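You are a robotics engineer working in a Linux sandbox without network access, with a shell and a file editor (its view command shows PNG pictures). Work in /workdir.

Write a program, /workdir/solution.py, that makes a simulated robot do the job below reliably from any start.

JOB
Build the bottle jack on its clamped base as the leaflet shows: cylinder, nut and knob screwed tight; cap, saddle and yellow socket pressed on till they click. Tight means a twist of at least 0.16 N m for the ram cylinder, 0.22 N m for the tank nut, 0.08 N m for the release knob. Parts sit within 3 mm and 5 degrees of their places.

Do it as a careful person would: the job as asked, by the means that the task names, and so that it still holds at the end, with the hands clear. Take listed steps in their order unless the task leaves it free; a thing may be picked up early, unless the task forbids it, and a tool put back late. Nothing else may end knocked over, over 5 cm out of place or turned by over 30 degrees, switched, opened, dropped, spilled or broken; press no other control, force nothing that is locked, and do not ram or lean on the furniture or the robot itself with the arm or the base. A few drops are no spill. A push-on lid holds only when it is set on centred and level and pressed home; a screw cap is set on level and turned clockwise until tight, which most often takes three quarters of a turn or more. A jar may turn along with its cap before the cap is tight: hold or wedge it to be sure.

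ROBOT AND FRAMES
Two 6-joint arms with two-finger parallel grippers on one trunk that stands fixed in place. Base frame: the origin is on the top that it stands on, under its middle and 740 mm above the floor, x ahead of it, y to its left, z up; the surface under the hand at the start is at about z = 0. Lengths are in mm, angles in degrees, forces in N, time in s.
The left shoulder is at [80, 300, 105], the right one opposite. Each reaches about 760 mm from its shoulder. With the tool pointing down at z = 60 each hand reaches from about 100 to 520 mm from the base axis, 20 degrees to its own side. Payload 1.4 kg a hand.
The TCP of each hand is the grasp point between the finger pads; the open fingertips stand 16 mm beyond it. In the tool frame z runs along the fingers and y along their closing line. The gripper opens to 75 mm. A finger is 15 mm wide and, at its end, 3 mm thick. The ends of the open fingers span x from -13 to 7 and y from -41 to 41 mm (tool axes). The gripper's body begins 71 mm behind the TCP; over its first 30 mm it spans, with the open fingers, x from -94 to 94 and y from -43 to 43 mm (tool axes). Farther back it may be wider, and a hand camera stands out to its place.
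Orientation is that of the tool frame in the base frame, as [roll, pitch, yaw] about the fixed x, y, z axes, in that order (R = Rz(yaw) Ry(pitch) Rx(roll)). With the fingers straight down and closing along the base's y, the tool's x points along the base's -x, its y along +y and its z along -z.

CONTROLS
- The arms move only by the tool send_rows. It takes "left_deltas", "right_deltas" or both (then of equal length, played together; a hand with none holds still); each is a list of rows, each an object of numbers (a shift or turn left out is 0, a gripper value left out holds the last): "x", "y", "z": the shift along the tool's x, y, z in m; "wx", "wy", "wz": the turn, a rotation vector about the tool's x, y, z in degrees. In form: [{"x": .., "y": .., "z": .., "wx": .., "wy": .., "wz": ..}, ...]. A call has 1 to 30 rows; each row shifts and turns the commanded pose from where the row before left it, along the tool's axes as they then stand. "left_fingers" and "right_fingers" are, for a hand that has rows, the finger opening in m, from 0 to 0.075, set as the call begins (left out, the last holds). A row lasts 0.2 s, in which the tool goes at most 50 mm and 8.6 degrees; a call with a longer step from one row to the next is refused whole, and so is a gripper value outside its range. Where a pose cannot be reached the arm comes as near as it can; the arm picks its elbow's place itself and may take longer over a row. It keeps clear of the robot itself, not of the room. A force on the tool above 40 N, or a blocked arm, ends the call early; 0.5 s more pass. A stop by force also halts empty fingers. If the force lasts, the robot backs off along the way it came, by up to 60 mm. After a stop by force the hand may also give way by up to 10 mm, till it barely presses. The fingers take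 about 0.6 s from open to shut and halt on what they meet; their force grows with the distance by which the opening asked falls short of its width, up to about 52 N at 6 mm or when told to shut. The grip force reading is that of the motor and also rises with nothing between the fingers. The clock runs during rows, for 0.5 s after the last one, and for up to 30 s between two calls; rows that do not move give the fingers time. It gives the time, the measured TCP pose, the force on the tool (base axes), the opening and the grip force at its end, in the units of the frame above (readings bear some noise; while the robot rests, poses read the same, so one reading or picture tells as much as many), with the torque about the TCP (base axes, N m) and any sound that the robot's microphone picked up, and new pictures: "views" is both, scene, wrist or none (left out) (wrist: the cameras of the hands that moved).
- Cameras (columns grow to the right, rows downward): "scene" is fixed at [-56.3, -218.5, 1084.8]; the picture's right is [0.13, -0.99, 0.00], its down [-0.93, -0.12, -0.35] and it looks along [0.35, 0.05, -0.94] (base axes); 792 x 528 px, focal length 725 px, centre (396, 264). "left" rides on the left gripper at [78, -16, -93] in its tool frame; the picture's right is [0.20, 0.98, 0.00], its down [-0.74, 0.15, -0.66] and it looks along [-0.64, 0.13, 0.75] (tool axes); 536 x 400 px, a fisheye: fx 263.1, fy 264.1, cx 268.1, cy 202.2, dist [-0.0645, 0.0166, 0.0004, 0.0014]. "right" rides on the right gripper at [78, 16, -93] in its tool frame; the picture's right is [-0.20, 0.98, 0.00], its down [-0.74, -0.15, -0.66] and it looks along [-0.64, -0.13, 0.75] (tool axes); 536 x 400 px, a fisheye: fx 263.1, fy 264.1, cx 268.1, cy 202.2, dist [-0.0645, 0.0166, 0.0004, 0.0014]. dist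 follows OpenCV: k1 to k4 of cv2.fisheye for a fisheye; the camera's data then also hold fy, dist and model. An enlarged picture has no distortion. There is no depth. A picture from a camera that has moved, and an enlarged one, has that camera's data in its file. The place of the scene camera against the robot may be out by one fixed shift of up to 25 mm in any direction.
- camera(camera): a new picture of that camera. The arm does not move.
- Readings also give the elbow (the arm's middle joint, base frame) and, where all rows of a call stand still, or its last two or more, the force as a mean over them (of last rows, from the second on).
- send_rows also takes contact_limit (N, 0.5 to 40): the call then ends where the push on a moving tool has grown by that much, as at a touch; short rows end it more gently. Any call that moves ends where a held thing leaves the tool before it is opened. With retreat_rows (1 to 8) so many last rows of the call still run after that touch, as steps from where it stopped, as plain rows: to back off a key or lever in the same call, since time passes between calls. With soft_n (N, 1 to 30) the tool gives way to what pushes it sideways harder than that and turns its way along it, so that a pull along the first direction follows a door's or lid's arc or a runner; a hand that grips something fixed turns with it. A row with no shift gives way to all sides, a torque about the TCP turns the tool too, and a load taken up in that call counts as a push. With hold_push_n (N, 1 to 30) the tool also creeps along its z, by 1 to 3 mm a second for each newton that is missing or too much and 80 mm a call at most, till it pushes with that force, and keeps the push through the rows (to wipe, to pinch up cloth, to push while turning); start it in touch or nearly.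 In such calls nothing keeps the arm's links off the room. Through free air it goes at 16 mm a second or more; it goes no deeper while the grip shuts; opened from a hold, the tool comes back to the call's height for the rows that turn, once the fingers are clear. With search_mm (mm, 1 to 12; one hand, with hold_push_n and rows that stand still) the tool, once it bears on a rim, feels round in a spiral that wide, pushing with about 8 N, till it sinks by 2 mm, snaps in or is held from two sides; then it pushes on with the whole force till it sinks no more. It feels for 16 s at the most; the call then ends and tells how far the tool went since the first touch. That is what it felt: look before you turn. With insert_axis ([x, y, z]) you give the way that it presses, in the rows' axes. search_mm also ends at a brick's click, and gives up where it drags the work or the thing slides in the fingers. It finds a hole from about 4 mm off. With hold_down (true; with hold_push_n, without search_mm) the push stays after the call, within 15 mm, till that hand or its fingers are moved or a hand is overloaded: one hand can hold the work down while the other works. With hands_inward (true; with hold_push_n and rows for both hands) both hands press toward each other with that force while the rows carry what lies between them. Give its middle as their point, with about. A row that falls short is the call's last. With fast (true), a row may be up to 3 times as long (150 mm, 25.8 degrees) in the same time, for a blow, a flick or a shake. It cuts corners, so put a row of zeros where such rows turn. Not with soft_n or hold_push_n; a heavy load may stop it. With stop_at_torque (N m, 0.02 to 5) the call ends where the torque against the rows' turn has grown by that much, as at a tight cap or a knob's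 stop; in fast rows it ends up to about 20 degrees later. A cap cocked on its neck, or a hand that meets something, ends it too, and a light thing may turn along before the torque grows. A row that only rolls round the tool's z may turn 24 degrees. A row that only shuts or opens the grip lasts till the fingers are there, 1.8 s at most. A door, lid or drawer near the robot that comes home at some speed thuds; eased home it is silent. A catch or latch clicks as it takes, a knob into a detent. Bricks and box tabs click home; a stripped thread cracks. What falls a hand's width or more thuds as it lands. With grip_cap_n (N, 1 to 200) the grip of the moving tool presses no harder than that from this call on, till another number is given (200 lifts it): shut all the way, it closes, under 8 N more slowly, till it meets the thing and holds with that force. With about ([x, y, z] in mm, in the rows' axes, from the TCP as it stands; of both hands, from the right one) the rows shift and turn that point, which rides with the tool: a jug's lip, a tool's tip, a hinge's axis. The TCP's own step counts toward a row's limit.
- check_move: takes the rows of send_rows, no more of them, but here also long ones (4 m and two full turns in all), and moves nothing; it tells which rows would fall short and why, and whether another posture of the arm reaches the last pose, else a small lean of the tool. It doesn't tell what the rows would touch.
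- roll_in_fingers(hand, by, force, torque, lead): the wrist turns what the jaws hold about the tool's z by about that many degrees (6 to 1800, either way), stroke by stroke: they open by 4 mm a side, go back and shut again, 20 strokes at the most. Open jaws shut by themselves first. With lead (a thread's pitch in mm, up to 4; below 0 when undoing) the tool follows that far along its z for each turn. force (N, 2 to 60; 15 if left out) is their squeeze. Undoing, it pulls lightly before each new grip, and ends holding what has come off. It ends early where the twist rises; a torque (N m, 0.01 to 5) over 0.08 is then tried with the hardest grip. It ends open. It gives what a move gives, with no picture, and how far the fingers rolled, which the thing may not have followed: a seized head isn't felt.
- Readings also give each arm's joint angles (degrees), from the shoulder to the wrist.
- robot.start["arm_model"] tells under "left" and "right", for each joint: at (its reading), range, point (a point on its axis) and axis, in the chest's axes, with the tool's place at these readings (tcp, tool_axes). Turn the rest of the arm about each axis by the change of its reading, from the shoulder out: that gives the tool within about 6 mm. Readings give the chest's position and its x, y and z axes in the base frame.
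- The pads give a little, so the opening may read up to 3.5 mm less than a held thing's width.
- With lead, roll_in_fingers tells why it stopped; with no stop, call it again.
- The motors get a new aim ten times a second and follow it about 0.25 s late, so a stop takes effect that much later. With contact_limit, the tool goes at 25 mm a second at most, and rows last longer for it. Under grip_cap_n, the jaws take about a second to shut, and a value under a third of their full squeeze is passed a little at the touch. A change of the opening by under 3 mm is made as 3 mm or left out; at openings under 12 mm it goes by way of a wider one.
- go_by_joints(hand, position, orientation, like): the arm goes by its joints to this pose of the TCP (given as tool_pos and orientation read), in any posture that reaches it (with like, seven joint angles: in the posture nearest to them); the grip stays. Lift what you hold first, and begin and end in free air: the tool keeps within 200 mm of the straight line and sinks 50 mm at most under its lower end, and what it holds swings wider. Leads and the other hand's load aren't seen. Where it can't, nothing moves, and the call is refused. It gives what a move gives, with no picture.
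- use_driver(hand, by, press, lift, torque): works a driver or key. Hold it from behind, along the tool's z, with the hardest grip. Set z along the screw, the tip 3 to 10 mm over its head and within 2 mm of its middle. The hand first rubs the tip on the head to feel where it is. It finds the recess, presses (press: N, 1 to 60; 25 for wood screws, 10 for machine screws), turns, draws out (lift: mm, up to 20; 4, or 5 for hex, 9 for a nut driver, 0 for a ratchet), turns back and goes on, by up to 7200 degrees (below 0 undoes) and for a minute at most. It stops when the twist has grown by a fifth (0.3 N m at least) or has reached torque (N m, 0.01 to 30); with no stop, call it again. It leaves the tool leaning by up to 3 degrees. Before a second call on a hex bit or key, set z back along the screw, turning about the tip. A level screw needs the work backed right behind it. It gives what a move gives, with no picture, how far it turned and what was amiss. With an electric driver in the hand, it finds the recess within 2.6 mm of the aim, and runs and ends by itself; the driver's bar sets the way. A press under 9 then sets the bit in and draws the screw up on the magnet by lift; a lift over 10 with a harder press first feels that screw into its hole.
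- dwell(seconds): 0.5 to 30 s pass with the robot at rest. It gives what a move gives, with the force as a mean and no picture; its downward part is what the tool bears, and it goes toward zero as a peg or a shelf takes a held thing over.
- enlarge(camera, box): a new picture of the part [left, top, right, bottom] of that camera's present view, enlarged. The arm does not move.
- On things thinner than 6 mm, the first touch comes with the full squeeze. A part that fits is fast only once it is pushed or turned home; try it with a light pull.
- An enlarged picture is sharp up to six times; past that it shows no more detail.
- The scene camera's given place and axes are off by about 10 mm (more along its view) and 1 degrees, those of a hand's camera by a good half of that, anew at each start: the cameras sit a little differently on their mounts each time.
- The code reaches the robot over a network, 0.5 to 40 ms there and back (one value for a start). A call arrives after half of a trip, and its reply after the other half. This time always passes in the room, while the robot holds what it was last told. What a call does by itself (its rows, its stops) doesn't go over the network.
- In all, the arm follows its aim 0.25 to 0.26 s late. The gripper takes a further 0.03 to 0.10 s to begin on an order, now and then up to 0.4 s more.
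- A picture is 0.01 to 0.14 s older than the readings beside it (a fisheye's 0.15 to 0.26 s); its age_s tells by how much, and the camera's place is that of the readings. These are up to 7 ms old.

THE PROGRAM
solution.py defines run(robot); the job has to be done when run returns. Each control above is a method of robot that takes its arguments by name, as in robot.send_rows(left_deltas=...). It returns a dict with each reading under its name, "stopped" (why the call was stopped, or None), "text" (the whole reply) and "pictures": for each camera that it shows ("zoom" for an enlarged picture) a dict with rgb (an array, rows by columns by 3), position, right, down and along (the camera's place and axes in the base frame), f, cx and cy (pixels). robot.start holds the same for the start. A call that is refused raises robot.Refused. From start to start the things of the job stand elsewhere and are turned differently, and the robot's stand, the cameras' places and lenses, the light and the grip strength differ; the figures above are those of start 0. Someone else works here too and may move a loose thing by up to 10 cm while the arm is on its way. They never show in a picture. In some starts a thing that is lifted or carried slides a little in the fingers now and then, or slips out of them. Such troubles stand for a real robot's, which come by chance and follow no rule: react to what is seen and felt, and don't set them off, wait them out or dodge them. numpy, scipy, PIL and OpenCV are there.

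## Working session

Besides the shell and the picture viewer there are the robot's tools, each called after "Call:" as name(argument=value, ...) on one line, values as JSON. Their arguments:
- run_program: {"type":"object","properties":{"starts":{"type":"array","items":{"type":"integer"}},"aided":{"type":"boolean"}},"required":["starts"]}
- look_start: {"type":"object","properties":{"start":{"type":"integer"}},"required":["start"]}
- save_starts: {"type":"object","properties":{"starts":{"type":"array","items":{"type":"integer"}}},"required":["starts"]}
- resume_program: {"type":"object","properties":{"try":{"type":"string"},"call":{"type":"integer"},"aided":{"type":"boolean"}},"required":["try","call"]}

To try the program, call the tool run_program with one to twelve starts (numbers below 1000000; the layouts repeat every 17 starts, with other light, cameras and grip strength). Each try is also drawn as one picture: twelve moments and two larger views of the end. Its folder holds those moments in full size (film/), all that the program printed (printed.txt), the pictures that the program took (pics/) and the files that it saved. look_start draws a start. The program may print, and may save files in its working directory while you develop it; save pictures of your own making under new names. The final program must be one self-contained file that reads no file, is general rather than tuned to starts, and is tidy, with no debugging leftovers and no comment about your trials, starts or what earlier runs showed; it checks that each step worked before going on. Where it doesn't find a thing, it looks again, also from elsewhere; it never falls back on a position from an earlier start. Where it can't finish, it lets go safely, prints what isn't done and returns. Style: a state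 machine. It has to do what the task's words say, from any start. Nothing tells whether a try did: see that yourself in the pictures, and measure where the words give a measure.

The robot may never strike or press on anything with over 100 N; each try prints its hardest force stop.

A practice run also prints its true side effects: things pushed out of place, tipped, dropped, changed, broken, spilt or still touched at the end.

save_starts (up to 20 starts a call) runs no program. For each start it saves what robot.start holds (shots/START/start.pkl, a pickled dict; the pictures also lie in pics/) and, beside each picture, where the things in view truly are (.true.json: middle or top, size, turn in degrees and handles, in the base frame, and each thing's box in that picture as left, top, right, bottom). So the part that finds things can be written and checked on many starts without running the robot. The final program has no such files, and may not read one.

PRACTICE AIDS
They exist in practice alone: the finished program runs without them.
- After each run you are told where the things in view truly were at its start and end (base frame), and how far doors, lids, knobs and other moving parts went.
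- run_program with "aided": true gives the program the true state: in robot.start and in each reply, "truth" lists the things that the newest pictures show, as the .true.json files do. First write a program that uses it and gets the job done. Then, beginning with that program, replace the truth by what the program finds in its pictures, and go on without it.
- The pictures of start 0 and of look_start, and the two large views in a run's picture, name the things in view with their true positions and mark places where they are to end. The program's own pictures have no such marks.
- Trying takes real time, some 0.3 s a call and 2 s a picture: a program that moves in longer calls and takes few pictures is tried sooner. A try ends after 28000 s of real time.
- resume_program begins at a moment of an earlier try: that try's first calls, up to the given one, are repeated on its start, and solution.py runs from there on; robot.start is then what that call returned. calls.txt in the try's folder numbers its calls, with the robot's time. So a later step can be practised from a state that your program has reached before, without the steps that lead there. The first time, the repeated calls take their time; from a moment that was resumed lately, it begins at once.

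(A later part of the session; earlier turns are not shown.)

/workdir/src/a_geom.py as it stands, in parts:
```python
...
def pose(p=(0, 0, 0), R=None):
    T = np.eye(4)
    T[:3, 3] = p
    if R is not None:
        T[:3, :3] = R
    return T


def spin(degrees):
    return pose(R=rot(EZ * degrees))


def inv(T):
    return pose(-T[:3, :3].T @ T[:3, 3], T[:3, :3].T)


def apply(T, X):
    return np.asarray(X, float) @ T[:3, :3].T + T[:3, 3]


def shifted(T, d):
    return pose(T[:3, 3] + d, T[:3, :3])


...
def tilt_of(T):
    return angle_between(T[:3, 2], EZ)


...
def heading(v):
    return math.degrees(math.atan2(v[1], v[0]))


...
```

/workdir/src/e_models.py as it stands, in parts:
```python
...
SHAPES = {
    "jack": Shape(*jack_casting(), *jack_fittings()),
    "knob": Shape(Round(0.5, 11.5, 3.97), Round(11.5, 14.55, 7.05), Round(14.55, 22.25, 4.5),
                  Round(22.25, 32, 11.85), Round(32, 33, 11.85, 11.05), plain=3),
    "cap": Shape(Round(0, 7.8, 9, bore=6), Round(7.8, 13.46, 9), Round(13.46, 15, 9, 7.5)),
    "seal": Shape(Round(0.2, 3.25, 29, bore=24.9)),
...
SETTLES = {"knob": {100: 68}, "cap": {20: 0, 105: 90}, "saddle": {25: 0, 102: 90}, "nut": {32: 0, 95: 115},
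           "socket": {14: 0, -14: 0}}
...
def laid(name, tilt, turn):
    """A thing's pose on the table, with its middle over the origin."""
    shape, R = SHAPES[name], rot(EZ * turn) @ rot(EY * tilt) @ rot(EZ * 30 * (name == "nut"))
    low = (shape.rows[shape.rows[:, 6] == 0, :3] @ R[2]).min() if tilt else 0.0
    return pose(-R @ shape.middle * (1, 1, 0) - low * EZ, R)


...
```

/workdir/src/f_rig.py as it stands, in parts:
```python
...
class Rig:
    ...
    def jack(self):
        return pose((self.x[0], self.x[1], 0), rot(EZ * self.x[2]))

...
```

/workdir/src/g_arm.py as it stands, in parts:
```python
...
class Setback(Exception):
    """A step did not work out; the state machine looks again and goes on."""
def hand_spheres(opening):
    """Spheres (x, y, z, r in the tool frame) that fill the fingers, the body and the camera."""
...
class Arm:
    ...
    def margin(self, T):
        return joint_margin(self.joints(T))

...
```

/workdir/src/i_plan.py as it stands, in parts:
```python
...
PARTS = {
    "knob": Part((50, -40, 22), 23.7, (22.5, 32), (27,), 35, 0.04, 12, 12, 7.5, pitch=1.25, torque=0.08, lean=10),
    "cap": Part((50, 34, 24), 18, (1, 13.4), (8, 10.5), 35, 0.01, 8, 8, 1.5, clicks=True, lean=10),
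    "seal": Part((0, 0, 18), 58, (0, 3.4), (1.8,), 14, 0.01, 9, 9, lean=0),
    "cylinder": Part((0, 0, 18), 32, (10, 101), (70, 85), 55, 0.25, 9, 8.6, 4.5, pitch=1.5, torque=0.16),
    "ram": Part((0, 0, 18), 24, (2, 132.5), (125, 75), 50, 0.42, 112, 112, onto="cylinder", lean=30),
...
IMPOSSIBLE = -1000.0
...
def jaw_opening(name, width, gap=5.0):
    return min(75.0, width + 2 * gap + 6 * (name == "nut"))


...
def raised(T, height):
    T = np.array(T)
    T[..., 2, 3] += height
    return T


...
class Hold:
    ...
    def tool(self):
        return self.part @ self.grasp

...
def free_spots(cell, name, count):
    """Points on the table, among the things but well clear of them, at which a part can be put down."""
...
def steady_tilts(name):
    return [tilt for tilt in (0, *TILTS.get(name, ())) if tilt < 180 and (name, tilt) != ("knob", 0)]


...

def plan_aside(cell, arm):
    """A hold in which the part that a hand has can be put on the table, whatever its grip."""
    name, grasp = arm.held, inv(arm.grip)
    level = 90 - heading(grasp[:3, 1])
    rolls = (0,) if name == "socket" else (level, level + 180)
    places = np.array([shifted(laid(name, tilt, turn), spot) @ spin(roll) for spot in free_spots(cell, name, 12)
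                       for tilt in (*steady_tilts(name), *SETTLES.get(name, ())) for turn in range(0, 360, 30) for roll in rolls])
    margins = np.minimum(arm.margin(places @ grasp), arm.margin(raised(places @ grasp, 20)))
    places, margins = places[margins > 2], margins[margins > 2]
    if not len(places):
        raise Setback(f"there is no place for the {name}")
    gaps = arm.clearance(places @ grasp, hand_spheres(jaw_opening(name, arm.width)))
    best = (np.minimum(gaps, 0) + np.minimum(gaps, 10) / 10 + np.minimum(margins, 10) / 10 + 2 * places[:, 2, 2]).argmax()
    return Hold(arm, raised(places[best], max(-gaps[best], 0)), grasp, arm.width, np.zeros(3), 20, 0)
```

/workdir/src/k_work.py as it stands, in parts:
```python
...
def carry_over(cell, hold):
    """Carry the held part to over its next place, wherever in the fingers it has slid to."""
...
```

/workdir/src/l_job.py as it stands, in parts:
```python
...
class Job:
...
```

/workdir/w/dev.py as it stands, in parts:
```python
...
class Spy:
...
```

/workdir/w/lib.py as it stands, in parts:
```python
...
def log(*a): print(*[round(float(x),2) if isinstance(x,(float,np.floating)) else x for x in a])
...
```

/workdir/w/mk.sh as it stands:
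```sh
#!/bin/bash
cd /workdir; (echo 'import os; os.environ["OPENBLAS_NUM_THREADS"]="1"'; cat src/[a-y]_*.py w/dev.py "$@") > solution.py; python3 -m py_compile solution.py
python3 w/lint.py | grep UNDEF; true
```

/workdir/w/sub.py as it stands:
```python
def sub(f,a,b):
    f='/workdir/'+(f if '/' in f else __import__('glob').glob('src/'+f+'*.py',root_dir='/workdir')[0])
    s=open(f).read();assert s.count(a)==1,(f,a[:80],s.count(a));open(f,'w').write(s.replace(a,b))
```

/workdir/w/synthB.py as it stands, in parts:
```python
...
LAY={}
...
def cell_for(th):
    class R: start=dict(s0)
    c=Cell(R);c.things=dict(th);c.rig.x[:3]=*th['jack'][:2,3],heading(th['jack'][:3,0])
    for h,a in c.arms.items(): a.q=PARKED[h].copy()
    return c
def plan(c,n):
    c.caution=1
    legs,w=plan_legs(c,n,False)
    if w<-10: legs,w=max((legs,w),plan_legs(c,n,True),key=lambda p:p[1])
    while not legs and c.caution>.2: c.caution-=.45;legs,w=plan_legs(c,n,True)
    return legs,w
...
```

```bash
cd /workdir/w; python3 - <<'E'
from sub import sub
s=open('/workdir/src/i_plan.py').read();a=s.index('def plan_aside')
s=s[:a]+'''def plan_aside(cell, arm):
    """A hold in which the part that a hand has can be put on the table, or as near to it as its grip allows."""
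    name, grasp = arm.held, inv(arm.grip)
    level, spheres = 90 - heading(grasp[:3, 1]), hand_spheres(jaw_opening(name, arm.width))
    rolls = (0,) if name == "socket" else (level, level + 180)
    places = np.array([shifted(laid(name, tilt, turn), spot) @ spin(roll) for spot in free_spots(cell, name, 12)
                       for tilt in {0, *steady_tilts(name), *SETTLES.get(name, ())} for turn in range(0, 360, 30) for roll in rolls])
    drops = np.maximum(-arm.gaps(places @ grasp, spheres)[1], 0)
    places = raised(places, drops)
    margins = np.minimum(arm.margin(places @ grasp), arm.margin(raised(places @ grasp, 20)))
    gaps = np.min([np.delete(arm.gaps(raised(places @ grasp, height), spheres), (1, -1), 0) for height in (0, 20)], (0, 1))
    merits = np.minimum(gaps, 20) / 10 + np.minimum(margins, 10) / 10 + 2 * places[:, 2, 2] - drops
    merits[(margins < 2) | (gaps < 0)] = IMPOSSIBLE
    if merits.max() == IMPOSSIBLE:
        raise Setback(f"there is no place for the {name}")
    return Hold(arm, places[merits.argmax()], grasp, arm.width, np.zeros(3), 20, 0)


'''
open('/workdir/src/i_plan.py','w').write(s)
E
cat > exp13.py <<'E'
def run(robot):
    global set_on
    robot=Spy(robot);job=Job(robot);real=set_on;count=collections.Counter()
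    def fake(cell,name,hold):
        count[name]+=1
        if count[name]<=2 and name in ASIDE:
            if count[name]==1: carry_over(cell,hold)
            raise Setback('test')
        return real(cell,name,hold)
    set_on=fake
    import builtins;globals()['print']=lambda *a:'test' in str(a[0]) or builtins.print(*a)
    job.run(job.wake);log('END',job.cell.built)
E
cat > synth5.py <<'E'
from synthB import *
for k in list(LAY)[:6]:
    c=cell_for(LAY[k]);out=[]
    for n in PARTS:
        legs,w=plan(c,n)
        if legs:
            h=legs[0][0];a=h.arm;a.held,a.grip,a.width=n,inv(h.grasp),h.width;del c.things[n]
            try: H=plan_aside(c,a);out.append('%s t%d z%d g%d'%(n[:4],tilt_of(H.part),apply(H.part,SHAPES[n].rows[:,:3])[:,2].min(),np.delete(a.gaps(H.tool()[None],hand_spheres(a.width)),1,0).min()))
            except Setback as e: out.append(n+' NONE')
            a.held=None
        c.things[n]=c.rig.jack()@pose(PARTS[n].seat)
    print(k,*out,sep=',')
E
python3 synth5.py; cd ..; echo "RESUME=None;ASIDE=list(PARTS)" > w/cfg.py; w/mk.sh w/cfg.py w/exp13.py
```

```text
4,knob t0 z0 g32,cap t0 z0 g34,seal t0 z21 g30,cyli t0 z0 g44,ram t0 z0 g44,tank t0 z0 g53,nut t0 z0 g26,sadd t0 z0 g42,plun t0 z0 g37,sock t0 z0 g33
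12,knob t0 z0 g20,cap t0 z0 g23,seal t0 z19 g20,cyli t0 z0 g34,ram t0 z0 g23,tank t0 z0 g32,nut t0 z0 g23,sadd t0 z0 g33,plun t0 z0 g33,sock t0 z0 g29
3,knob t0 z0 g32,cap t0 z0 g26,seal t0 z19 g31,cyli t0 z0 g31,ram t0 z0 g43,tank t0 z0 g46,nut t0 z0 g34,sadd t0 z0 g20,plun t0 z0 g37,sock t0 z0 g36
13,knob t0 z0 g34,cap t0 z0 g21,seal t0 z19 g28,cyli t0 z0 g27,ram t0 z0 g48,tank t0 z0 g51,nut t0 z0 g23,sadd t0 z0 g36,plun t0 z0 g37,sock t0 z0 g23
2,knob t0 z0 g30,cap t0 z0 g23,seal t0 z19 g30,cyli t0 z0 g32,ram t0 z0 g44,tank t0 z0 g55,nut t0 z0 g43,sadd t0 z0 g48,plun t0 z0 g59,sock t0 z0 g30
5,knob t0 z0 g38,cap t0 z0 g41,seal t0 z19 g34,cyli t0 z0 g38,ram t0 z0 g46,tank t0 z0 g28,nut t0 z0 g29,sadd t0 z0 g33,plun t0 z0 g37,sock t0 z0 g32
```

```bash
cd /workdir; cat w/cfg.py; cat w/exp13.py; grep -n "def plan_aside" -A70 src/i_plan.py
```

```text
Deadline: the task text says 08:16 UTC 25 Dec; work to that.
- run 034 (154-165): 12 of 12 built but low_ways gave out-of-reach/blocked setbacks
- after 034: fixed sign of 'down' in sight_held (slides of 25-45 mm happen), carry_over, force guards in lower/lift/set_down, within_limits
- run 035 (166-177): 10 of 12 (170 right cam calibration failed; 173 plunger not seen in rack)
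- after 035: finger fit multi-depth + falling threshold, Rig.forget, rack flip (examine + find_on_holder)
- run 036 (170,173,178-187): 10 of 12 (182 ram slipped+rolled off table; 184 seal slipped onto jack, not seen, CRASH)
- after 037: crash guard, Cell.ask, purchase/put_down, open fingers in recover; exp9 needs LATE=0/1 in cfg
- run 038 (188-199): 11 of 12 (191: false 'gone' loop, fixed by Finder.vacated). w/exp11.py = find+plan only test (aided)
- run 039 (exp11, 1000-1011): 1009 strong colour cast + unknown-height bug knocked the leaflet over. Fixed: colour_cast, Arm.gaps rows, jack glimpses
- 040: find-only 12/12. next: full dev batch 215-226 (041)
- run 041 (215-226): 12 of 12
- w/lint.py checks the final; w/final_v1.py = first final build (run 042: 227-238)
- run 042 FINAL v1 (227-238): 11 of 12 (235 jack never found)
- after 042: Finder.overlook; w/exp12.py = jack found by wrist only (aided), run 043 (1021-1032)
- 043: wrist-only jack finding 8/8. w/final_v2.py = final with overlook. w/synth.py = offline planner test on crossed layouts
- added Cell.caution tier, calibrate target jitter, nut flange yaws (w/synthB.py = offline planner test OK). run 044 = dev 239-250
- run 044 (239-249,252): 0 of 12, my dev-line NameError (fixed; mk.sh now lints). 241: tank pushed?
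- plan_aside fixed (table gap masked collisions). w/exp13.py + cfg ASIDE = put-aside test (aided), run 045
RESUME=None;ASIDE=list(PARTS)
def run(robot):
    global set_on
    robot=Spy(robot);job=Job(robot);real=set_on;count=collections.Counter()
    def fake(cell,name,hold):
        count[name]+=1
        if count[name]<=2 and name in ASIDE:
            if count[name]==1: carry_over(cell,hold)
            raise Setback('test')
        return real(cell,name,hold)
    set_on=fake
    import builtins;globals()['print']=lambda *a:'test' in str(a[0]) or builtins.print(*a)
    job.run(job.wake);log('END',job.cell.built)
296:def plan_aside(cell, arm):
297-    """A hold in which the part that a hand has can be put on the table, or as near to it as its grip allows."""
298-    name, grasp = arm.held, inv(arm.grip)
299-    level, spheres = 90 - heading(grasp[:3, 1]), hand_spheres(jaw_opening(name, arm.width))
300-    rolls = (0,) if name == "socket" else (level, level + 180)
301-    places = np.array([shifted(laid(name, tilt, turn), spot) @ spin(roll) for spot in free_spots(cell, name, 12)
302-                       for tilt in {0, *steady_tilts(name), *SETTLES.get(name, ())} for turn in range(0, 360, 30) for roll in rolls])
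303-    drops = np.maximum(-arm.gaps(places @ grasp, spheres)[1], 0)
304-    places = raised(places, drops)
305-    margins = np.minimum(arm.margin(places @ grasp), arm.margin(raised(places @ grasp, 20)))
306-    gaps = np.min([np.delete(arm.gaps(raised(places @ grasp, height), spheres), (1, -1), 0) for height in (0, 20)], (0, 1))
307-    merits = np.minimum(gaps, 20) / 10 + np.minimum(margins, 10) / 10 + 2 * places[:, 2, 2] - drops
308-    merits[(margins < 2) | (gaps < 0)] = IMPOSSIBLE
309-    if merits.max() == IMPOSSIBLE:
310-        raise Setback(f"there is no place for the {name}")
311-    return Hold(arm, places[merits.argmax()], grasp, arm.width, np.zeros(3), 20, 0)
312-
313-
```

```bash
cd /workdir; grep -n "def gaps" -A40 src/g_arm.py; grep -n "def put_down" -A40 src/k_work.py; grep -n "def put_aside" -A30 src/*.py
```

```text
127:    def gaps(self, T, spheres, ignore=(), parked=False):
128-        """The least gaps of the arm and these tool spheres, a column for each tool pose.
129-
130-        The rows are for the robot itself, the table, each known thing and, last, the height of what is not found yet.
131-        The other arm counts as it stands, or as it will stand once it is parked.
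132-        """
133-        links, other = link_spheres(self.hand, np.nan_to_num(self.joints(T))), self.other()
134-        hand = spheres[:, :3] @ T[:, :3, :3].transpose(0, 2, 1) + T[:, None, :3, 3]
135-        centres, radii = np.concatenate([hand, links[:, 4:, :3]], 1), np.r_[spheres[:, 3], links[0, 4:, 3]]
136-        own = np.linalg.norm(hand[:, :, None] - links[:, None, :7, :3], axis=3) - links[:, None, :7, 3]
137-        others = np.vstack([TRUNK, link_spheres(other.hand, PARKED[other.hand])[0] if parked else other.body()])
138-        rows = [np.minimum((own.min(2) - spheres[:, 3]).min(1), sphere_gaps(centres, radii - 3, others).min(1)) - self.berth]
139-        radii = radii + np.clip((radii - 6) * 0.35, 0, 8) * self.cell.caution
140-        rows.append(((centres[..., 2] - radii) * np.where(radii > 5, 1, 4)).min(1))
141-        rows += [(shape.distance(apply(inv(place), centres), radii + 30) - radii - spare).min(1)
142-                 for name, (shape, place, spare) in self.cell.obstacles().items() if name not in ignore]
143-        rows.append((hand[..., 2] - spheres[:, 3]).min(1) + 10 - self.cell.unknown_height())
144-        return np.array(rows)
145-
146-    def clearance(self, T, spheres, parked=False):
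147-        return self.gaps(T, spheres, parked=parked).min(0)
148-
149-    def is_allowed(self, T, opening):
150-        """Whether the robot, which keeps clear of itself, lets the hand go to a true pose with this opening."""
151-        if self.gaps(T[None], hand_spheres(opening), parked=True)[0, 0] > 8:
152-            return True
153-        self.other().park()
154-        if abs(self.value("gripper_width") - opening) > 3:
155-            self.jaws(opening)
156-        inward = unit(min((foot - T[:3, 3] * (1, 1, 0) for foot in ARM_FOOT.values()), key=norm))
157-        goal = joints_for(self.hand, self.reading_for(shifted(T, inward * self.berth / 4)))
158-        if joint_margin(goal) < 0:
159-            return False
160-        high = np.r_[goal[0], PARKED[self.hand][1:]]
161-        way = forward(self.hand, np.vstack([np.linspace(self.q, high, 9)[1:], np.linspace(high, goal, 13)[1:]]))
162-        text = self.cell.ask("check_move", **{self.hand + "_deltas": rows_along([self.aim, *way])})["text"]
163-        log("allowed?", goal, text[:200])  # dev
164-        return f"{len(way)} (row" not in text and "no clear posture reaches" not in text
165-
166-    def room(self):
167-        return self.clearance(self.tool()[None], self.spheres())[0]
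215:def put_down(cell, arm, place):
216-    """Lower the held part to a place right under it and leave it there."""
217-    start = (arm.tool() - tool_over(arm, place, 0))[2, 3]
218-    for height in [height for height in (12, 7, 4, *np.arange(2.5, -12, -1.5)) if height < max(start, 5)]:
219-        arm.nudge(raised(tool_over(arm, place, 0), height), arm.grip[:3, 3])
220-        if arm.push() > (4 if height < 5 else 2 * FRICTION):
221-            break
222-    let_go(cell, arm)
223-
224-
225-def set_down(cell, hold):
226-    carry_over(cell, hold)
227-    put_down(cell, hold.arm, hold.part)
228-
229-
230-def screw(arm, seat, sweep, free):
231-    """Turn the held part clockwise, stroke by stroke, till it has twice taken well over its torque.
232-
233-    After the first `free` degrees it goes in short steps, and the torque is read after each.
234-    """
235-    name, part = arm.held, PARTS[arm.held]
236-    sweep -= sweep % (360 // part.yaws)
237-    arm.load, height = 0.0, height_over(arm, seat)
238-    height = max(height, part.stop if height > part.stop - 2 else 0)
239-    home, tight = tool_over(arm, seat, 0), 0
240-
241-    def turned(angles):
242-        return [seat @ spin(-a) @ inv(seat) @ raised(home, max(height - part.pitch * a / 360, 0)) for a in angles]
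243-
244-    for _ in range(int((part.stop / part.pitch + 3) * 360 / sweep)):
245-        angle = 0
246-        while angle < sweep and tight < 2:
247-            angles = steps(angle, min(max(free, angle + (7.5 if tight else 15)), sweep), 6)
248-            aims = [arm.aim_for(T, 2.5) for T in turned(angles)]
249-            arm.send(glide(arm.aim, aims[0], 6) * int(angle == 0) + aims[1:], rest=0)
250-            angle = angles[-1]
251-            tight += arm.twist() > part.torque + 0.05 and arm.twist(5) > part.torque + 0.11
252-        log("stroke", height, height_over(arm, seat), arm.twist(), angle, free)  # dev
253-        arm.relax()
254-        arm.jaws(jaw_opening(name, arm.width))
255-        height, free = height - part.pitch * angle / 360, free - angle
src/l_job.py:195:    def put_aside(self):
src/l_job.py-196-        set_down(self.cell, plan_aside(self.cell, self.legs[0][1].arm))
src/l_job.py-197-        return self.review
src/l_job.py-198-
src/l_job.py-199-    def review(self):
src/l_job.py-200-        """A part that will not go on may be held up by a loose one that has left its seat."""
src/l_job.py-201-        under = PARTS[self.name].over
src/l_job.py-202-        if not under or any(sits_right(under, off) for off in find_on_seat(self.cell, under)):
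src/l_job.py-203-            return self.locate
src/l_job.py-204-        self.cell.built.remove(under)
src/l_job.py-205-        return self.next_part
src/l_job.py-206-
src/l_job.py-207-    def finish(self):
src/l_job.py-208-        """Leave nothing in the hands, get them clear, and say what is left to do."""
src/l_job.py-209-        cell = self.cell
src/l_job.py-210-        for arm in cell.arms.values():
src/l_job.py-211-            with excused():
src/l_job.py-212-                if arm.held and self.from_seat(arm.tool() @ arm.grip)[0] > 20:
src/l_job.py-213-                    self.put_aside()
src/l_job.py-214-            with excused():
src/l_job.py-215-                if arm.held:
src/l_job.py-216-                    sink(arm, np.eye(4))
src/l_job.py-217-            with excused():
src/l_job.py-218-                if arm.held:
src/l_job.py-219-                    let_go(cell, arm)
src/l_job.py-220-            with excused():
src/l_job.py-221-                arm.park()
src/l_job.py-222-        left = [name for name in PARTS if name not in cell.built]
src/l_job.py-223-        print("Not done: " + ", ".join(left) if left else "The jack is built.")
src/l_job.py-224-
src/l_job.py-225-
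```

```bash
cd /workdir; cat src/l_job.py; wc src/*.py
```

```text
# ---------------------------------------------------------------------------
# The state machine. Each state does its step and names the next one; a step
# that does not work out raises a Setback, which leads to `recover`.
# ---------------------------------------------------------------------------

PATIENCE = 12      # setbacks or fresh starts for one part


@contextlib.contextmanager
def excused():
    """Report whatever goes wrong, and go on."""
    try:
        yield
    except Exception as why:
        print(why)


class Job:
    def __init__(self, robot):
        self.cell = Cell(robot)
        self.finder = Finder(self.cell)
        self.name, self.legs, self.seat, self.tight, self.failed = None, [], None, False, None
        self.setbacks, self.starts = collections.Counter(), collections.Counter()

    def run(self, state):
        while state is not None:
            log("STATE", state.__name__, self.name)  # dev
            try:
                state = state()
            except Exception as why:
                print(f"{state.__name__}: {why}")
                isinstance(why, Setback) or log("BUG", __import__("traceback").format_exc())  # dev
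                log("SETBACK", state.__name__, why)  # dev
                self.failed = self.failed if state == self.recover else state
                self.setbacks[self.name] += 1
                state = self.recover if self.setbacks[self.name] < PATIENCE else self.finish

    def park(self):
        for arm in self.cell.arms.values():
            arm.park()

    def wake(self):
        for arm in self.cell.arms.values():
            arm.rise(300)
        self.park()
        return self.find_jack

    def find_jack(self):
        if "jack" not in self.cell.things and not self.finder.search(380 * EX, 330, 10):
            raise Setback("the jack's base is not to be seen")
        self.cell.sight_jack("scene")
        return self.calibrate

    def calibrate(self):
        for arm in self.cell.arms.values():
            if not self.cell.calibrate(arm):
                self.cell.rig.forget(arm.hand)
                raise Setback(f"the {arm.hand} hand's camera does not see the jack's base")
        return self.survey

    def survey(self):
        self.park()
        self.finder.search(self.cell.rig.jack()[:3, 3], 380, 14)
        self.cell.absent = set(self.cell.missing())
        return self.next_part

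    def next_part(self):
        self.name = next((name for name in PARTS if name not in self.cell.built), None)
        self.legs, self.tight, self.cell.clicked, self.cell.tried = [], False, False, []
        snapshot(self.cell, str(self.name))  # dev
        return self.locate if self.name else self.finish

    def from_seat(self, T):
        """How far a pose lies beside and above the seat of the part in hand."""
        x, y, z = apply(inv(self.cell.rig.jack()), T[:3, 3]) - PARTS[self.name].seat
        return math.hypot(x, y), z

    def locate(self):
        cell, name = self.cell, self.name
        self.starts[name] += 1
        if self.starts[name] > PATIENCE:
            return self.finish
        cell.absent.discard(name)
        cell.caution = 1.0
        self.finder.recheck(cell.shoot("scene", np.vstack([around(T[:3, 3], 90) for T in cell.things.values()])))
        return self.plan if not cell.missing() and self.finder.locate(name) else self.seek

    def seek(self):
        """Look for what has been moved or dropped: first near its last place, then all over."""
        cell, finder = self.cell, self.finder
        for name in cell.missing():
            if name in cell.missing() and name in finder.last_seen:
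                finder.search(finder.last_seen[name][:3, 3] * (1, 1, 0), 140, 5)
        if self.name in cell.missing():
            finder.search(cell.rig.jack()[:3, 3], 420, 10)
        for name in set(cell.missing()) - {self.name}:
            cell.things[name] = finder.last_seen[name]
        if self.name in cell.missing():
            self.setbacks[self.name] += 2
            finder.refuted.clear()
            raise Setback(f"the {self.name} is not to be seen")
        return self.locate

    def plan(self):
        """Try the plain grips, then the makeshift ones and, if a second look has not helped, those with less room."""
        cell, name = self.cell, self.name
        self.legs, worth = plan_legs(cell, name, makeshift=False)
        if worth < -10:
            self.legs, _ = max((self.legs, worth), plan_legs(cell, name, makeshift=True), key=lambda plan: plan[1])
        while not self.legs and self.failed == self.plan and cell.caution > 0.2:
            cell.caution -= 0.45
            self.legs, _ = plan_legs(cell, name, makeshift=True)
        if not self.legs:
            raise Setback(f"no hand can get at the {name}")
        cell.tried += [hold.tool() for hold in self.legs[0]]
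        return self.take

    def take(self):
        cell, hold = self.cell, self.legs[0][0]
        take(cell, self.name, hold)
        self.tight = False
        self.finder.refuted.clear()
        if hold.sweep:
            self.seat = find_seat(cell, hold.arm.hand, self.name)
            return self.fasten
        lift(cell, hold.arm, hold.lift)
        return self.carry

    def carry(self):
        hold = self.legs[0][1]
        if self.legs[1:]:
            set_down(self.cell, hold)
            return self.locate
        self.cell.clicked = False
        self.seat = set_on(self.cell, self.name, hold)
        return self.fasten

    def fasten(self):
        part, (taken, hold) = PARTS[self.name], self.legs[0]
        if part.pitch:
            screw(hold.arm, self.seat, hold.sweep, 0 if taken.sweep else 360 * part.stop / part.pitch - 180)
            self.tight = True
        elif part.clicks:
            click(self.cell, hold.arm, self.seat)
        let_go(self.cell, hold.arm)
        return self.check

    def check(self):
        """See that the part sits right. If it does not, or is not fastened yet, it is taken again."""
        cell, name, seen = self.cell, self.name, False
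        fastened = self.tight if PARTS[name].pitch else cell.clicked or not PARTS[name].clicks
        for off in find_on_seat(cell, name, self.legs[0][1].arm.hand if self.legs else None):
            seen = True
            if not fastened:
                break
            if sits_right(name, off):
                cell.built.append(name)
                return self.next_part
        self.starts[name] += 1
        if seen:
            return self.plan if self.starts[name] <= PATIENCE else self.finish
        self.finder.strike(name)
        return self.locate

    def recover(self):
        """Free the hands, whatever has happened, and take the step up again."""
        cell, name = self.cell, self.name
        cell.call("dwell", seconds=1)
        if name is None:
            return self.failed
        for arm in cell.arms.values():
            if arm.held and not arm.grips(name):
                self.finder.last_seen[name], self.finder.empty_holders[name] = arm.tool() @ arm.grip, 2
                arm.held, arm.load = None, 0.0
            elif arm.held and self.failed == self.fasten and PARTS[name].pitch:
                let_go(cell, arm)
            elif arm.held:
                beside, above = self.from_seat(arm.tool() @ arm.grip)
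                if beside < 20 and above < PARTS[name].clear + 6:
                    lift(cell, arm, PARTS[name].clear + 6 - above)
                return self.carry if self.setbacks[name] % 2 else self.put_aside
            if arm.room() < 12:
                arm.jaws(max(arm.value("gripper_width"), jaw_opening(name, arm.width)))
                arm.withdraw()
            if arm.value("gripper_width") < 20:
                arm.jaws(40)
        last = cell.things.get(name, self.finder.last_seen.get(name))
        if last is not None and self.from_seat(last)[0] < 40:
            self.legs = []
            return self.check
        if self.failed == self.take and self.setbacks[name] % 2 == 0:
            self.finder.strike(name)
        return self.locate

    def put_aside(self):
        set_down(self.cell, plan_aside(self.cell, self.legs[0][1].arm))
        return self.review

    def review(self):
        """A part that will not go on may be held up by a loose one that has left its seat."""
        under = PARTS[self.name].over
        if not under or any(sits_right(under, off) for off in find_on_seat(self.cell, under)):
            return self.locate
        self.cell.built.remove(under)
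        return self.next_part

    def finish(self):
        """Leave nothing in the hands, get them clear, and say what is left to do."""
        cell = self.cell
        for arm in cell.arms.values():
            with excused():
                if arm.held and self.from_seat(arm.tool() @ arm.grip)[0] > 20:
                    self.put_aside()
            with excused():
                if arm.held:
                    sink(arm, np.eye(4))
            with excused():
                if arm.held:
                    let_go(cell, arm)
            with excused():
                arm.park()
        left = [name for name in PARTS if name not in cell.built]
        print("Not done: " + ", ".join(left) if left else "The jack is built.")


     7     72    402 src/0_doc.py
    96    255   2122 src/a_geom.py
   180   1177   8442 src/b_shape.py
   305   2074  16796 src/c_pic.py
    89    571   4064 src/d_kin.py
   107    840   6093 src/e_models.py
   157    859   7124 src/f_rig.py
   384   2560  20301 src/g_arm.py
   318   2132  17995 src/h_cell.py
   372   2708  22680 src/h_find.py
   313   2331  17554 src/i_plan.py
   298   1686  12851 src/k_work.py
   225    910   9269 src/l_job.py
     3      6     59 src/z_run.py
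  2854  18181 145752 total
```

```bash
cd /workdir/w; python3 - <<'E'
from sub import sub
sub('i_plan','''    drops = np.maximum(-arm.gaps(places @ grasp, spheres)[1], 0)
    places = raised(places, drops)
''','''    drops = np.maximum(-arm.gaps(places @ grasp, spheres)[1], 0) / 4
    drops += np.maximum(-arm.gaps(raised(places, drops) @ grasp, spheres)[1], 0)
    places = raised(places, drops)
''')
E
cat synth5.py | head -40; timeout 500 python3 synth5.py 2>&1 | tail -20; cd ..; w/mk.sh w/cfg.py w/exp13.py
```

```text
from synthB import *
for k in list(LAY)[:6]:
    c=cell_for(LAY[k]);out=[]
    for n in PARTS:
        legs,w=plan(c,n)
        if legs:
            h=legs[0][0];a=h.arm;a.held,a.grip,a.width=n,inv(h.grasp),h.width;del c.things[n]
            try: H=plan_aside(c,a);out.append('%s t%d z%d g%d'%(n[:4],tilt_of(H.part),apply(H.part,SHAPES[n].rows[:,:3])[:,2].min(),np.delete(a.gaps(H.tool()[None],hand_spheres(a.width)),1,0).min()))
            except Setback as e: out.append(n+' NONE')
            a.held=None
        c.things[n]=c.rig.jack()@pose(PARTS[n].seat)
    print(k,*out,sep=',')
4,knob t0 z0 g32,cap t0 z0 g34,seal t0 z5 g30,cyli t0 z0 g44,ram t0 z0 g44,tank t0 z0 g53,nut t0 z0 g26,sadd t0 z0 g42,plun t0 z0 g37,sock t0 z0 g33
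12,knob t0 z0 g20,cap t0 z0 g23,seal t0 z5 g13,cyli t0 z0 g34,ram t0 z0 g23,tank t0 z0 g32,nut t0 z0 g23,sadd t0 z0 g33,plun t0 z0 g33,sock t0 z0 g29
3,knob t0 z0 g32,cap t0 z0 g26,seal t0 z5 g29,cyli t0 z0 g31,ram t0 z0 g43,tank t0 z0 g46,nut t0 z0 g34,sadd t0 z0 g20,plun t0 z0 g37,sock t0 z0 g36
13,knob t0 z0 g34,cap t0 z0 g21,seal t0 z5 g19,cyli t0 z0 g27,ram t0 z0 g48,tank t0 z0 g51,nut t0 z0 g23,sadd t0 z0 g36,plun t0 z0 g37,sock t0 z0 g23
2,knob t0 z0 g30,cap t0 z0 g23,seal t0 z5 g24,cyli t0 z0 g32,ram t0 z0 g44,tank t0 z0 g55,nut t0 z0 g43,sadd t0 z0 g48,plun t0 z0 g59,sock t0 z0 g30
5,knob t0 z0 g38,cap t0 z0 g41,seal t0 z5 g29,cyli t0 z0 g38,ram t0 z0 g46,tank t0 z0 g28,nut t0 z0 g29,sadd t0 z0 g33,plun t0 z0 g37,sock t0 z0 g32
```

Call:
run_program(starts=[1040,1041,1042,1043], aided=true)

```text
start 1040: the program crashed; ended at 0 s after 0 calls; force stops 0; side effects: none; picture: runs/045_start1040/film.png
truly, at the start (base frame, mm): tank seal middle [209.0, -428.0, 14.0], turned -124.0 degrees; jack ram middle [387.0, 88.0, 77.0], turned -91.0 degrees; oil tank middle [301.0, 1.0, 50.0], turned 170.0 degrees; pump plunger middle [329.0, 89.0, 36.0], turned -91.0 degrees; overload valve cap middle [257.0, -355.0, 8.0], turned 101.0 degrees; release knob middle [354.0, -286.0, 17.0], turned 87.0 degrees; ram cylinder middle [277.0, -180.0, 56.0], turned -13.0 degrees; tank nut middle [625.0, 129.0, 12.0], turned 20.0 degrees; jack saddle middle [492.0, -68.0, 8.0], turned -70.0 degrees; handle socket middle [220.0, -274.0, 16.0], turned -16.0 degrees; valve stand middle [430.0, -300.0, 11.0], turned -90.0 degrees; tube rack middle [394.0, 87.0, 13.0], turned -91.0 degrees; leaflet middle [614.0, -405.0, 133.0], turned -85.0 degrees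; seal rest middle [209.0, -428.0, 6.0], turned -124.0 degrees
truly, at the end (base frame, mm): tank seal middle [209.0, -428.0, 14.0], turned -124.0 degrees; jack ram middle [387.0, 88.0, 77.0], turned -91.0 degrees; oil tank middle [301.0, 1.0, 50.0], turned 170.0 degrees; pump plunger middle [329.0, 89.0, 36.0], turned -91.0 degrees; overload valve cap middle [257.0, -355.0, 8.0], turned 101.0 degrees; release knob middle [354.0, -286.0, 17.0], turned 87.0 degrees; ram cylinder middle [277.0, -180.0, 56.0], turned -13.0 degrees; tank nut middle [625.0, 129.0, 12.0], turned 20.0 degrees; jack saddle middle [492.0, -68.0, 8.0], turned -70.0 degrees; handle socket middle [220.0, -274.0, 16.0], turned -16.0 degrees; valve stand middle [430.0, -300.0, 11.0], turned -90.0 degrees; tube rack middle [394.0, 87.0, 13.0], turned -91.0 degrees; leaflet middle [614.0, -405.0, 133.0], turned -85.0 degrees; seal rest middle [209.0, -428.0, 6.0], turned -124.0 degrees
Traceback (most recent call last):
  File "solution.py", line 2912, in run
    job.run(job.wake);log('END',job.cell.built)
    ~~~~~~~^^^^^^^^^^
  File "solution.py", line 2648, in run
    log("STATE", state.__name__, self.name)  # dev
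    ~~~^^^^^^^^^^^^^^^^^^^^^^^^^^^^^^^^^^^^
  File "solution.py", line 2852, in log
    def log(*a): print(f'[{NCALL[0]}|{time.time()-T0:.0f}|{time.process_time():.0f}]',*[round(float(x),2) if isinstance(x,(float,np.floating)) else x for x in a],file=LOG,flush=True)
                 ~~~~~^^^^^^^^^^^^^^^^^^^^^^^^^^^^^^^^^^^^^^^^^^^^^^^^^^^^^^^^^^^^^^^^^^^^^^^^^^^^^^^^^^^^^^^^^^^^^^^^^^^^^^^^^^^^^^^^^^^^^^^^^^^^^^^^^^^^^^^^^^^^^^^^^^^^^^^^^^^^^^^^
TypeError: run.<locals>.<lambda>() got an unexpected keyword argument 'file'

start 1041: the program crashed; ended at 0 s after 0 calls; force stops 0; side effects: none; picture: runs/045_start1041/film.png
truly, at the start (base frame, mm): tank seal middle [169.0, -168.0, 14.0], turned -93.0 degrees; jack ram middle [399.0, 313.0, 77.0], turned -91.0 degrees; oil tank middle [161.0, 176.0, 50.0], turned -74.0 degrees; pump plunger middle [341.0, 314.0, 36.0], turned -91.0 degrees; overload valve cap middle [476.0, 182.0, 8.0], turned 10.0 degrees; release knob middle [519.0, -110.0, 17.0], turned 119.0 degrees; ram cylinder middle [169.0, 437.0, 56.0], turned 34.0 degrees; tank nut middle [244.0, 327.0, 12.0], turned 95.0 degrees; jack saddle middle [264.0, -317.0, 8.0], turned 95.0 degrees; handle socket middle [305.0, -93.0, 16.0], turned 53.0 degrees; tube rack middle [406.0, 313.0, 13.0], turned -91.0 degrees; valve stand middle [430.0, -100.0, 11.0], turned -90.0 degrees; leaflet middle [659.0, -187.0, 133.0], turned -88.0 degrees; seal rest middle [169.0, -168.0, 6.0], turned -93.0 degrees
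truly, at the end (base frame, mm): tank seal middle [169.0, -168.0, 14.0], turned -93.0 degrees; jack ram middle [399.0, 313.0, 77.0], turned -91.0 degrees; oil tank middle [161.0, 176.0, 50.0], turned -74.0 degrees; pump plunger middle [341.0, 314.0, 36.0], turned -91.0 degrees; overload valve cap middle [476.0, 182.0, 8.0], turned 10.0 degrees; release knob middle [519.0, -110.0, 17.0], turned 119.0 degrees; ram cylinder middle [169.0, 437.0, 56.0], turned 34.0 degrees; tank nut middle [244.0, 327.0, 12.0], turned 95.0 degrees; jack saddle middle [264.0, -317.0, 8.0], turned 95.0 degrees; handle socket middle [305.0, -93.0, 16.0], turned 53.0 degrees; tube rack middle [406.0, 313.0, 13.0], turned -91.0 degrees; valve stand middle [430.0, -100.0, 11.0], turned -90.0 degrees; leaflet middle [659.0, -187.0, 133.0], turned -88.0 degrees; seal rest middle [169.0, -168.0, 6.0], turned -93.0 degrees
Traceback (most recent call last):
  File "solution.py", line 2912, in run
    job.run(job.wake);log('END',job.cell.built)
    ~~~~~~~^^^^^^^^^^
  File "solution.py", line 2648, in run
    log("STATE", state.__name__, self.name)  # dev
    ~~~^^^^^^^^^^^^^^^^^^^^^^^^^^^^^^^^^^^^
  File "solution.py", line 2852, in log
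    def log(*a): print(f'[{NCALL[0]}|{time.time()-T0:.0f}|{time.process_time():.0f}]',*[round(float(x),2) if isinstance(x,(float,np.floating)) else x for x in a],file=LOG,flush=True)
                 ~~~~~^^^^^^^^^^^^^^^^^^^^^^^^^^^^^^^^^^^^^^^^^^^^^^^^^^^^^^^^^^^^^^^^^^^^^^^^^^^^^^^^^^^^^^^^^^^^^^^^^^^^^^^^^^^^^^^^^^^^^^^^^^^^^^^^^^^^^^^^^^^^^^^^^^^^^^^^^^^^^^^^
TypeError: run.<locals>.<lambda>() got an unexpected keyword argument 'file'

start 1042: the program crashed; ended at 0 s after 0 calls; force stops 0; side effects: none; picture: runs/045_start1042/film.png
truly, at the start (base frame, mm): tank seal middle [364.0, -352.0, 14.0], turned -59.0 degrees; jack ram middle [353.0, 250.0, 77.0], turned -119.0 degrees; oil tank middle [297.0, 393.0, 50.0], turned -1.0 degrees; pump plunger middle [303.0, 278.0, 36.0], turned -119.0 degrees; overload valve cap middle [443.0, -42.0, 8.0], turned -165.0 degrees; release knob middle [520.0, -167.0, 17.0], turned -141.0 degrees; ram cylinder middle [332.0, -125.0, 56.0], turned 90.0 degrees; tank nut middle [248.0, 67.0, 12.0], turned 152.0 degrees; jack saddle middle [266.0, -14.0, 8.0], turned 71.0 degrees; handle socket middle [157.0, -188.0, 16.0], turned 109.0 degrees; tube rack middle [359.0, 246.0, 13.0], turned -119.0 degrees; seal rest middle [364.0, -352.0, 6.0], turned -59.0 degrees; valve stand middle [430.0, -200.0, 11.0], turned -90.0 degrees; leaflet middle [661.0, -202.0, 133.0], turned -92.0 degrees
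truly, at the end (base frame, mm): tank seal middle [364.0, -352.0, 14.0], turned -59.0 degrees; jack ram middle [353.0, 250.0, 77.0], turned -119.0 degrees; oil tank middle [297.0, 393.0, 50.0], turned -1.0 degrees; pump plunger middle [303.0, 278.0, 36.0], turned -119.0 degrees; overload valve cap middle [443.0, -42.0, 8.0], turned -165.0 degrees; release knob middle [520.0, -167.0, 17.0], turned -141.0 degrees; ram cylinder middle [332.0, -125.0, 56.0], turned 90.0 degrees; tank nut middle [248.0, 67.0, 12.0], turned 152.0 degrees; jack saddle middle [266.0, -14.0, 8.0], turned 71.0 degrees; handle socket middle [157.0, -188.0, 16.0], turned 109.0 degrees; tube rack middle [359.0, 246.0, 13.0], turned -119.0 degrees; seal rest middle [364.0, -352.0, 6.0], turned -59.0 degrees; valve stand middle [430.0, -200.0, 11.0], turned -90.0 degrees; leaflet middle [661.0, -202.0, 133.0], turned -92.0 degrees
Traceback (most recent call last):
  File "solution.py", line 2912, in run
    job.run(job.wake);log('END',job.cell.built)
    ~~~~~~~^^^^^^^^^^
  File "solution.py", line 2648, in run
    log("STATE", state.__name__, self.name)  # dev
    ~~~^^^^^^^^^^^^^^^^^^^^^^^^^^^^^^^^^^^^
  File "solution.py", line 2852, in log
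    def log(*a): print(f'[{NCALL[0]}|{time.time()-T0:.0f}|{time.process_time():.0f}]',*[round(float(x),2) if isinstance(x,(float,np.floating)) else x for x in a],file=LOG,flush=True)
                 ~~~~~^^^^^^^^^^^^^^^^^^^^^^^^^^^^^^^^^^^^^^^^^^^^^^^^^^^^^^^^^^^^^^^^^^^^^^^^^^^^^^^^^^^^^^^^^^^^^^^^^^^^^^^^^^^^^^^^^^^^^^^^^^^^^^^^^^^^^^^^^^^^^^^^^^^^^^^^^^^^^^^^
TypeError: run.<locals>.<lambda>() got an unexpected keyword argument 'file'

start 1043: the program crashed; ended at 0 s after 0 calls; force stops 0; side effects: none; picture: runs/045_start1043/film.png
truly, at the start (base frame, mm): tank seal middle [278.0, -222.0, 14.0], turned -68.0 degrees; jack ram middle [283.0, 209.0, 77.0], turned -90.0 degrees; oil tank middle [481.0, 207.0, 50.0], turned 62.0 degrees; pump plunger middle [225.0, 209.0, 36.0], turned -90.0 degrees; overload valve cap middle [326.0, -237.0, 11.0], turned 71.0 degrees; release knob middle [272.0, -57.0, 17.0], turned 75.0 degrees; ram cylinder middle [310.0, 372.0, 56.0], turned 106.0 degrees; tank nut middle [535.0, 337.0, 12.0], turned 135.0 degrees; jack saddle middle [512.0, 99.0, 8.0], turned 45.0 degrees; handle socket middle [174.0, 4.0, 16.0], turned -172.0 degrees; tube rack middle [290.0, 209.0, 13.0], turned -90.0 degrees; seal rest middle [278.0, -222.0, 6.0], turned -68.0 degrees; valve stand middle [430.0, -150.0, 11.0], turned -90.0 degrees; leaflet middle [599.0, -186.0, 133.0], turned -95.0 degrees
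truly, at the end (base frame, mm): tank seal middle [278.0, -222.0, 14.0], turned -68.0 degrees; jack ram middle [283.0, 209.0, 77.0], turned -90.0 degrees; oil tank middle [481.0, 207.0, 50.0], turned 62.0 degrees; pump plunger middle [225.0, 209.0, 36.0], turned -90.0 degrees; overload valve cap middle [326.0, -237.0, 11.0], turned 71.0 degrees; release knob middle [272.0, -57.0, 17.0], turned 75.0 degrees; ram cylinder middle [310.0, 372.0, 56.0], turned 106.0 degrees; tank nut middle [535.0, 337.0, 12.0], turned 135.0 degrees; jack saddle middle [512.0, 99.0, 8.0], turned 45.0 degrees; handle socket middle [174.0, 4.0, 16.0], turned -172.0 degrees; tube rack middle [290.0, 209.0, 13.0], turned -90.0 degrees; seal rest middle [278.0, -222.0, 6.0], turned -68.0 degrees; valve stand middle [430.0, -150.0, 11.0], turned -90.0 degrees; leaflet middle [599.0, -186.0, 133.0], turned -95.0 degrees
Traceback (most recent call last):
  File "solution.py", line 2912, in run
    job.run(job.wake);log('END',job.cell.built)
    ~~~~~~~^^^^^^^^^^
  File "solution.py", line 2648, in run
    log("STATE", state.__name__, self.name)  # dev
    ~~~^^^^^^^^^^^^^^^^^^^^^^^^^^^^^^^^^^^^
  File "solution.py", line 2852, in log
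    def log(*a): print(f'[{NCALL[0]}|{time.time()-T0:.0f}|{time.process_time():.0f}]',*[round(float(x),2) if isinstance(x,(float,np.floating)) else x for x in a],file=LOG,flush=True)
                 ~~~~~^^^^^^^^^^^^^^^^^^^^^^^^^^^^^^^^^^^^^^^^^^^^^^^^^^^^^^^^^^^^^^^^^^^^^^^^^^^^^^^^^^^^^^^^^^^^^^^^^^^^^^^^^^^^^^^^^^^^^^^^^^^^^^^^^^^^^^^^^^^^^^^^^^^^^^^^^^^^^^^^
TypeError: run.<locals>.<lambda>() got an unexpected keyword argument 'file'
```

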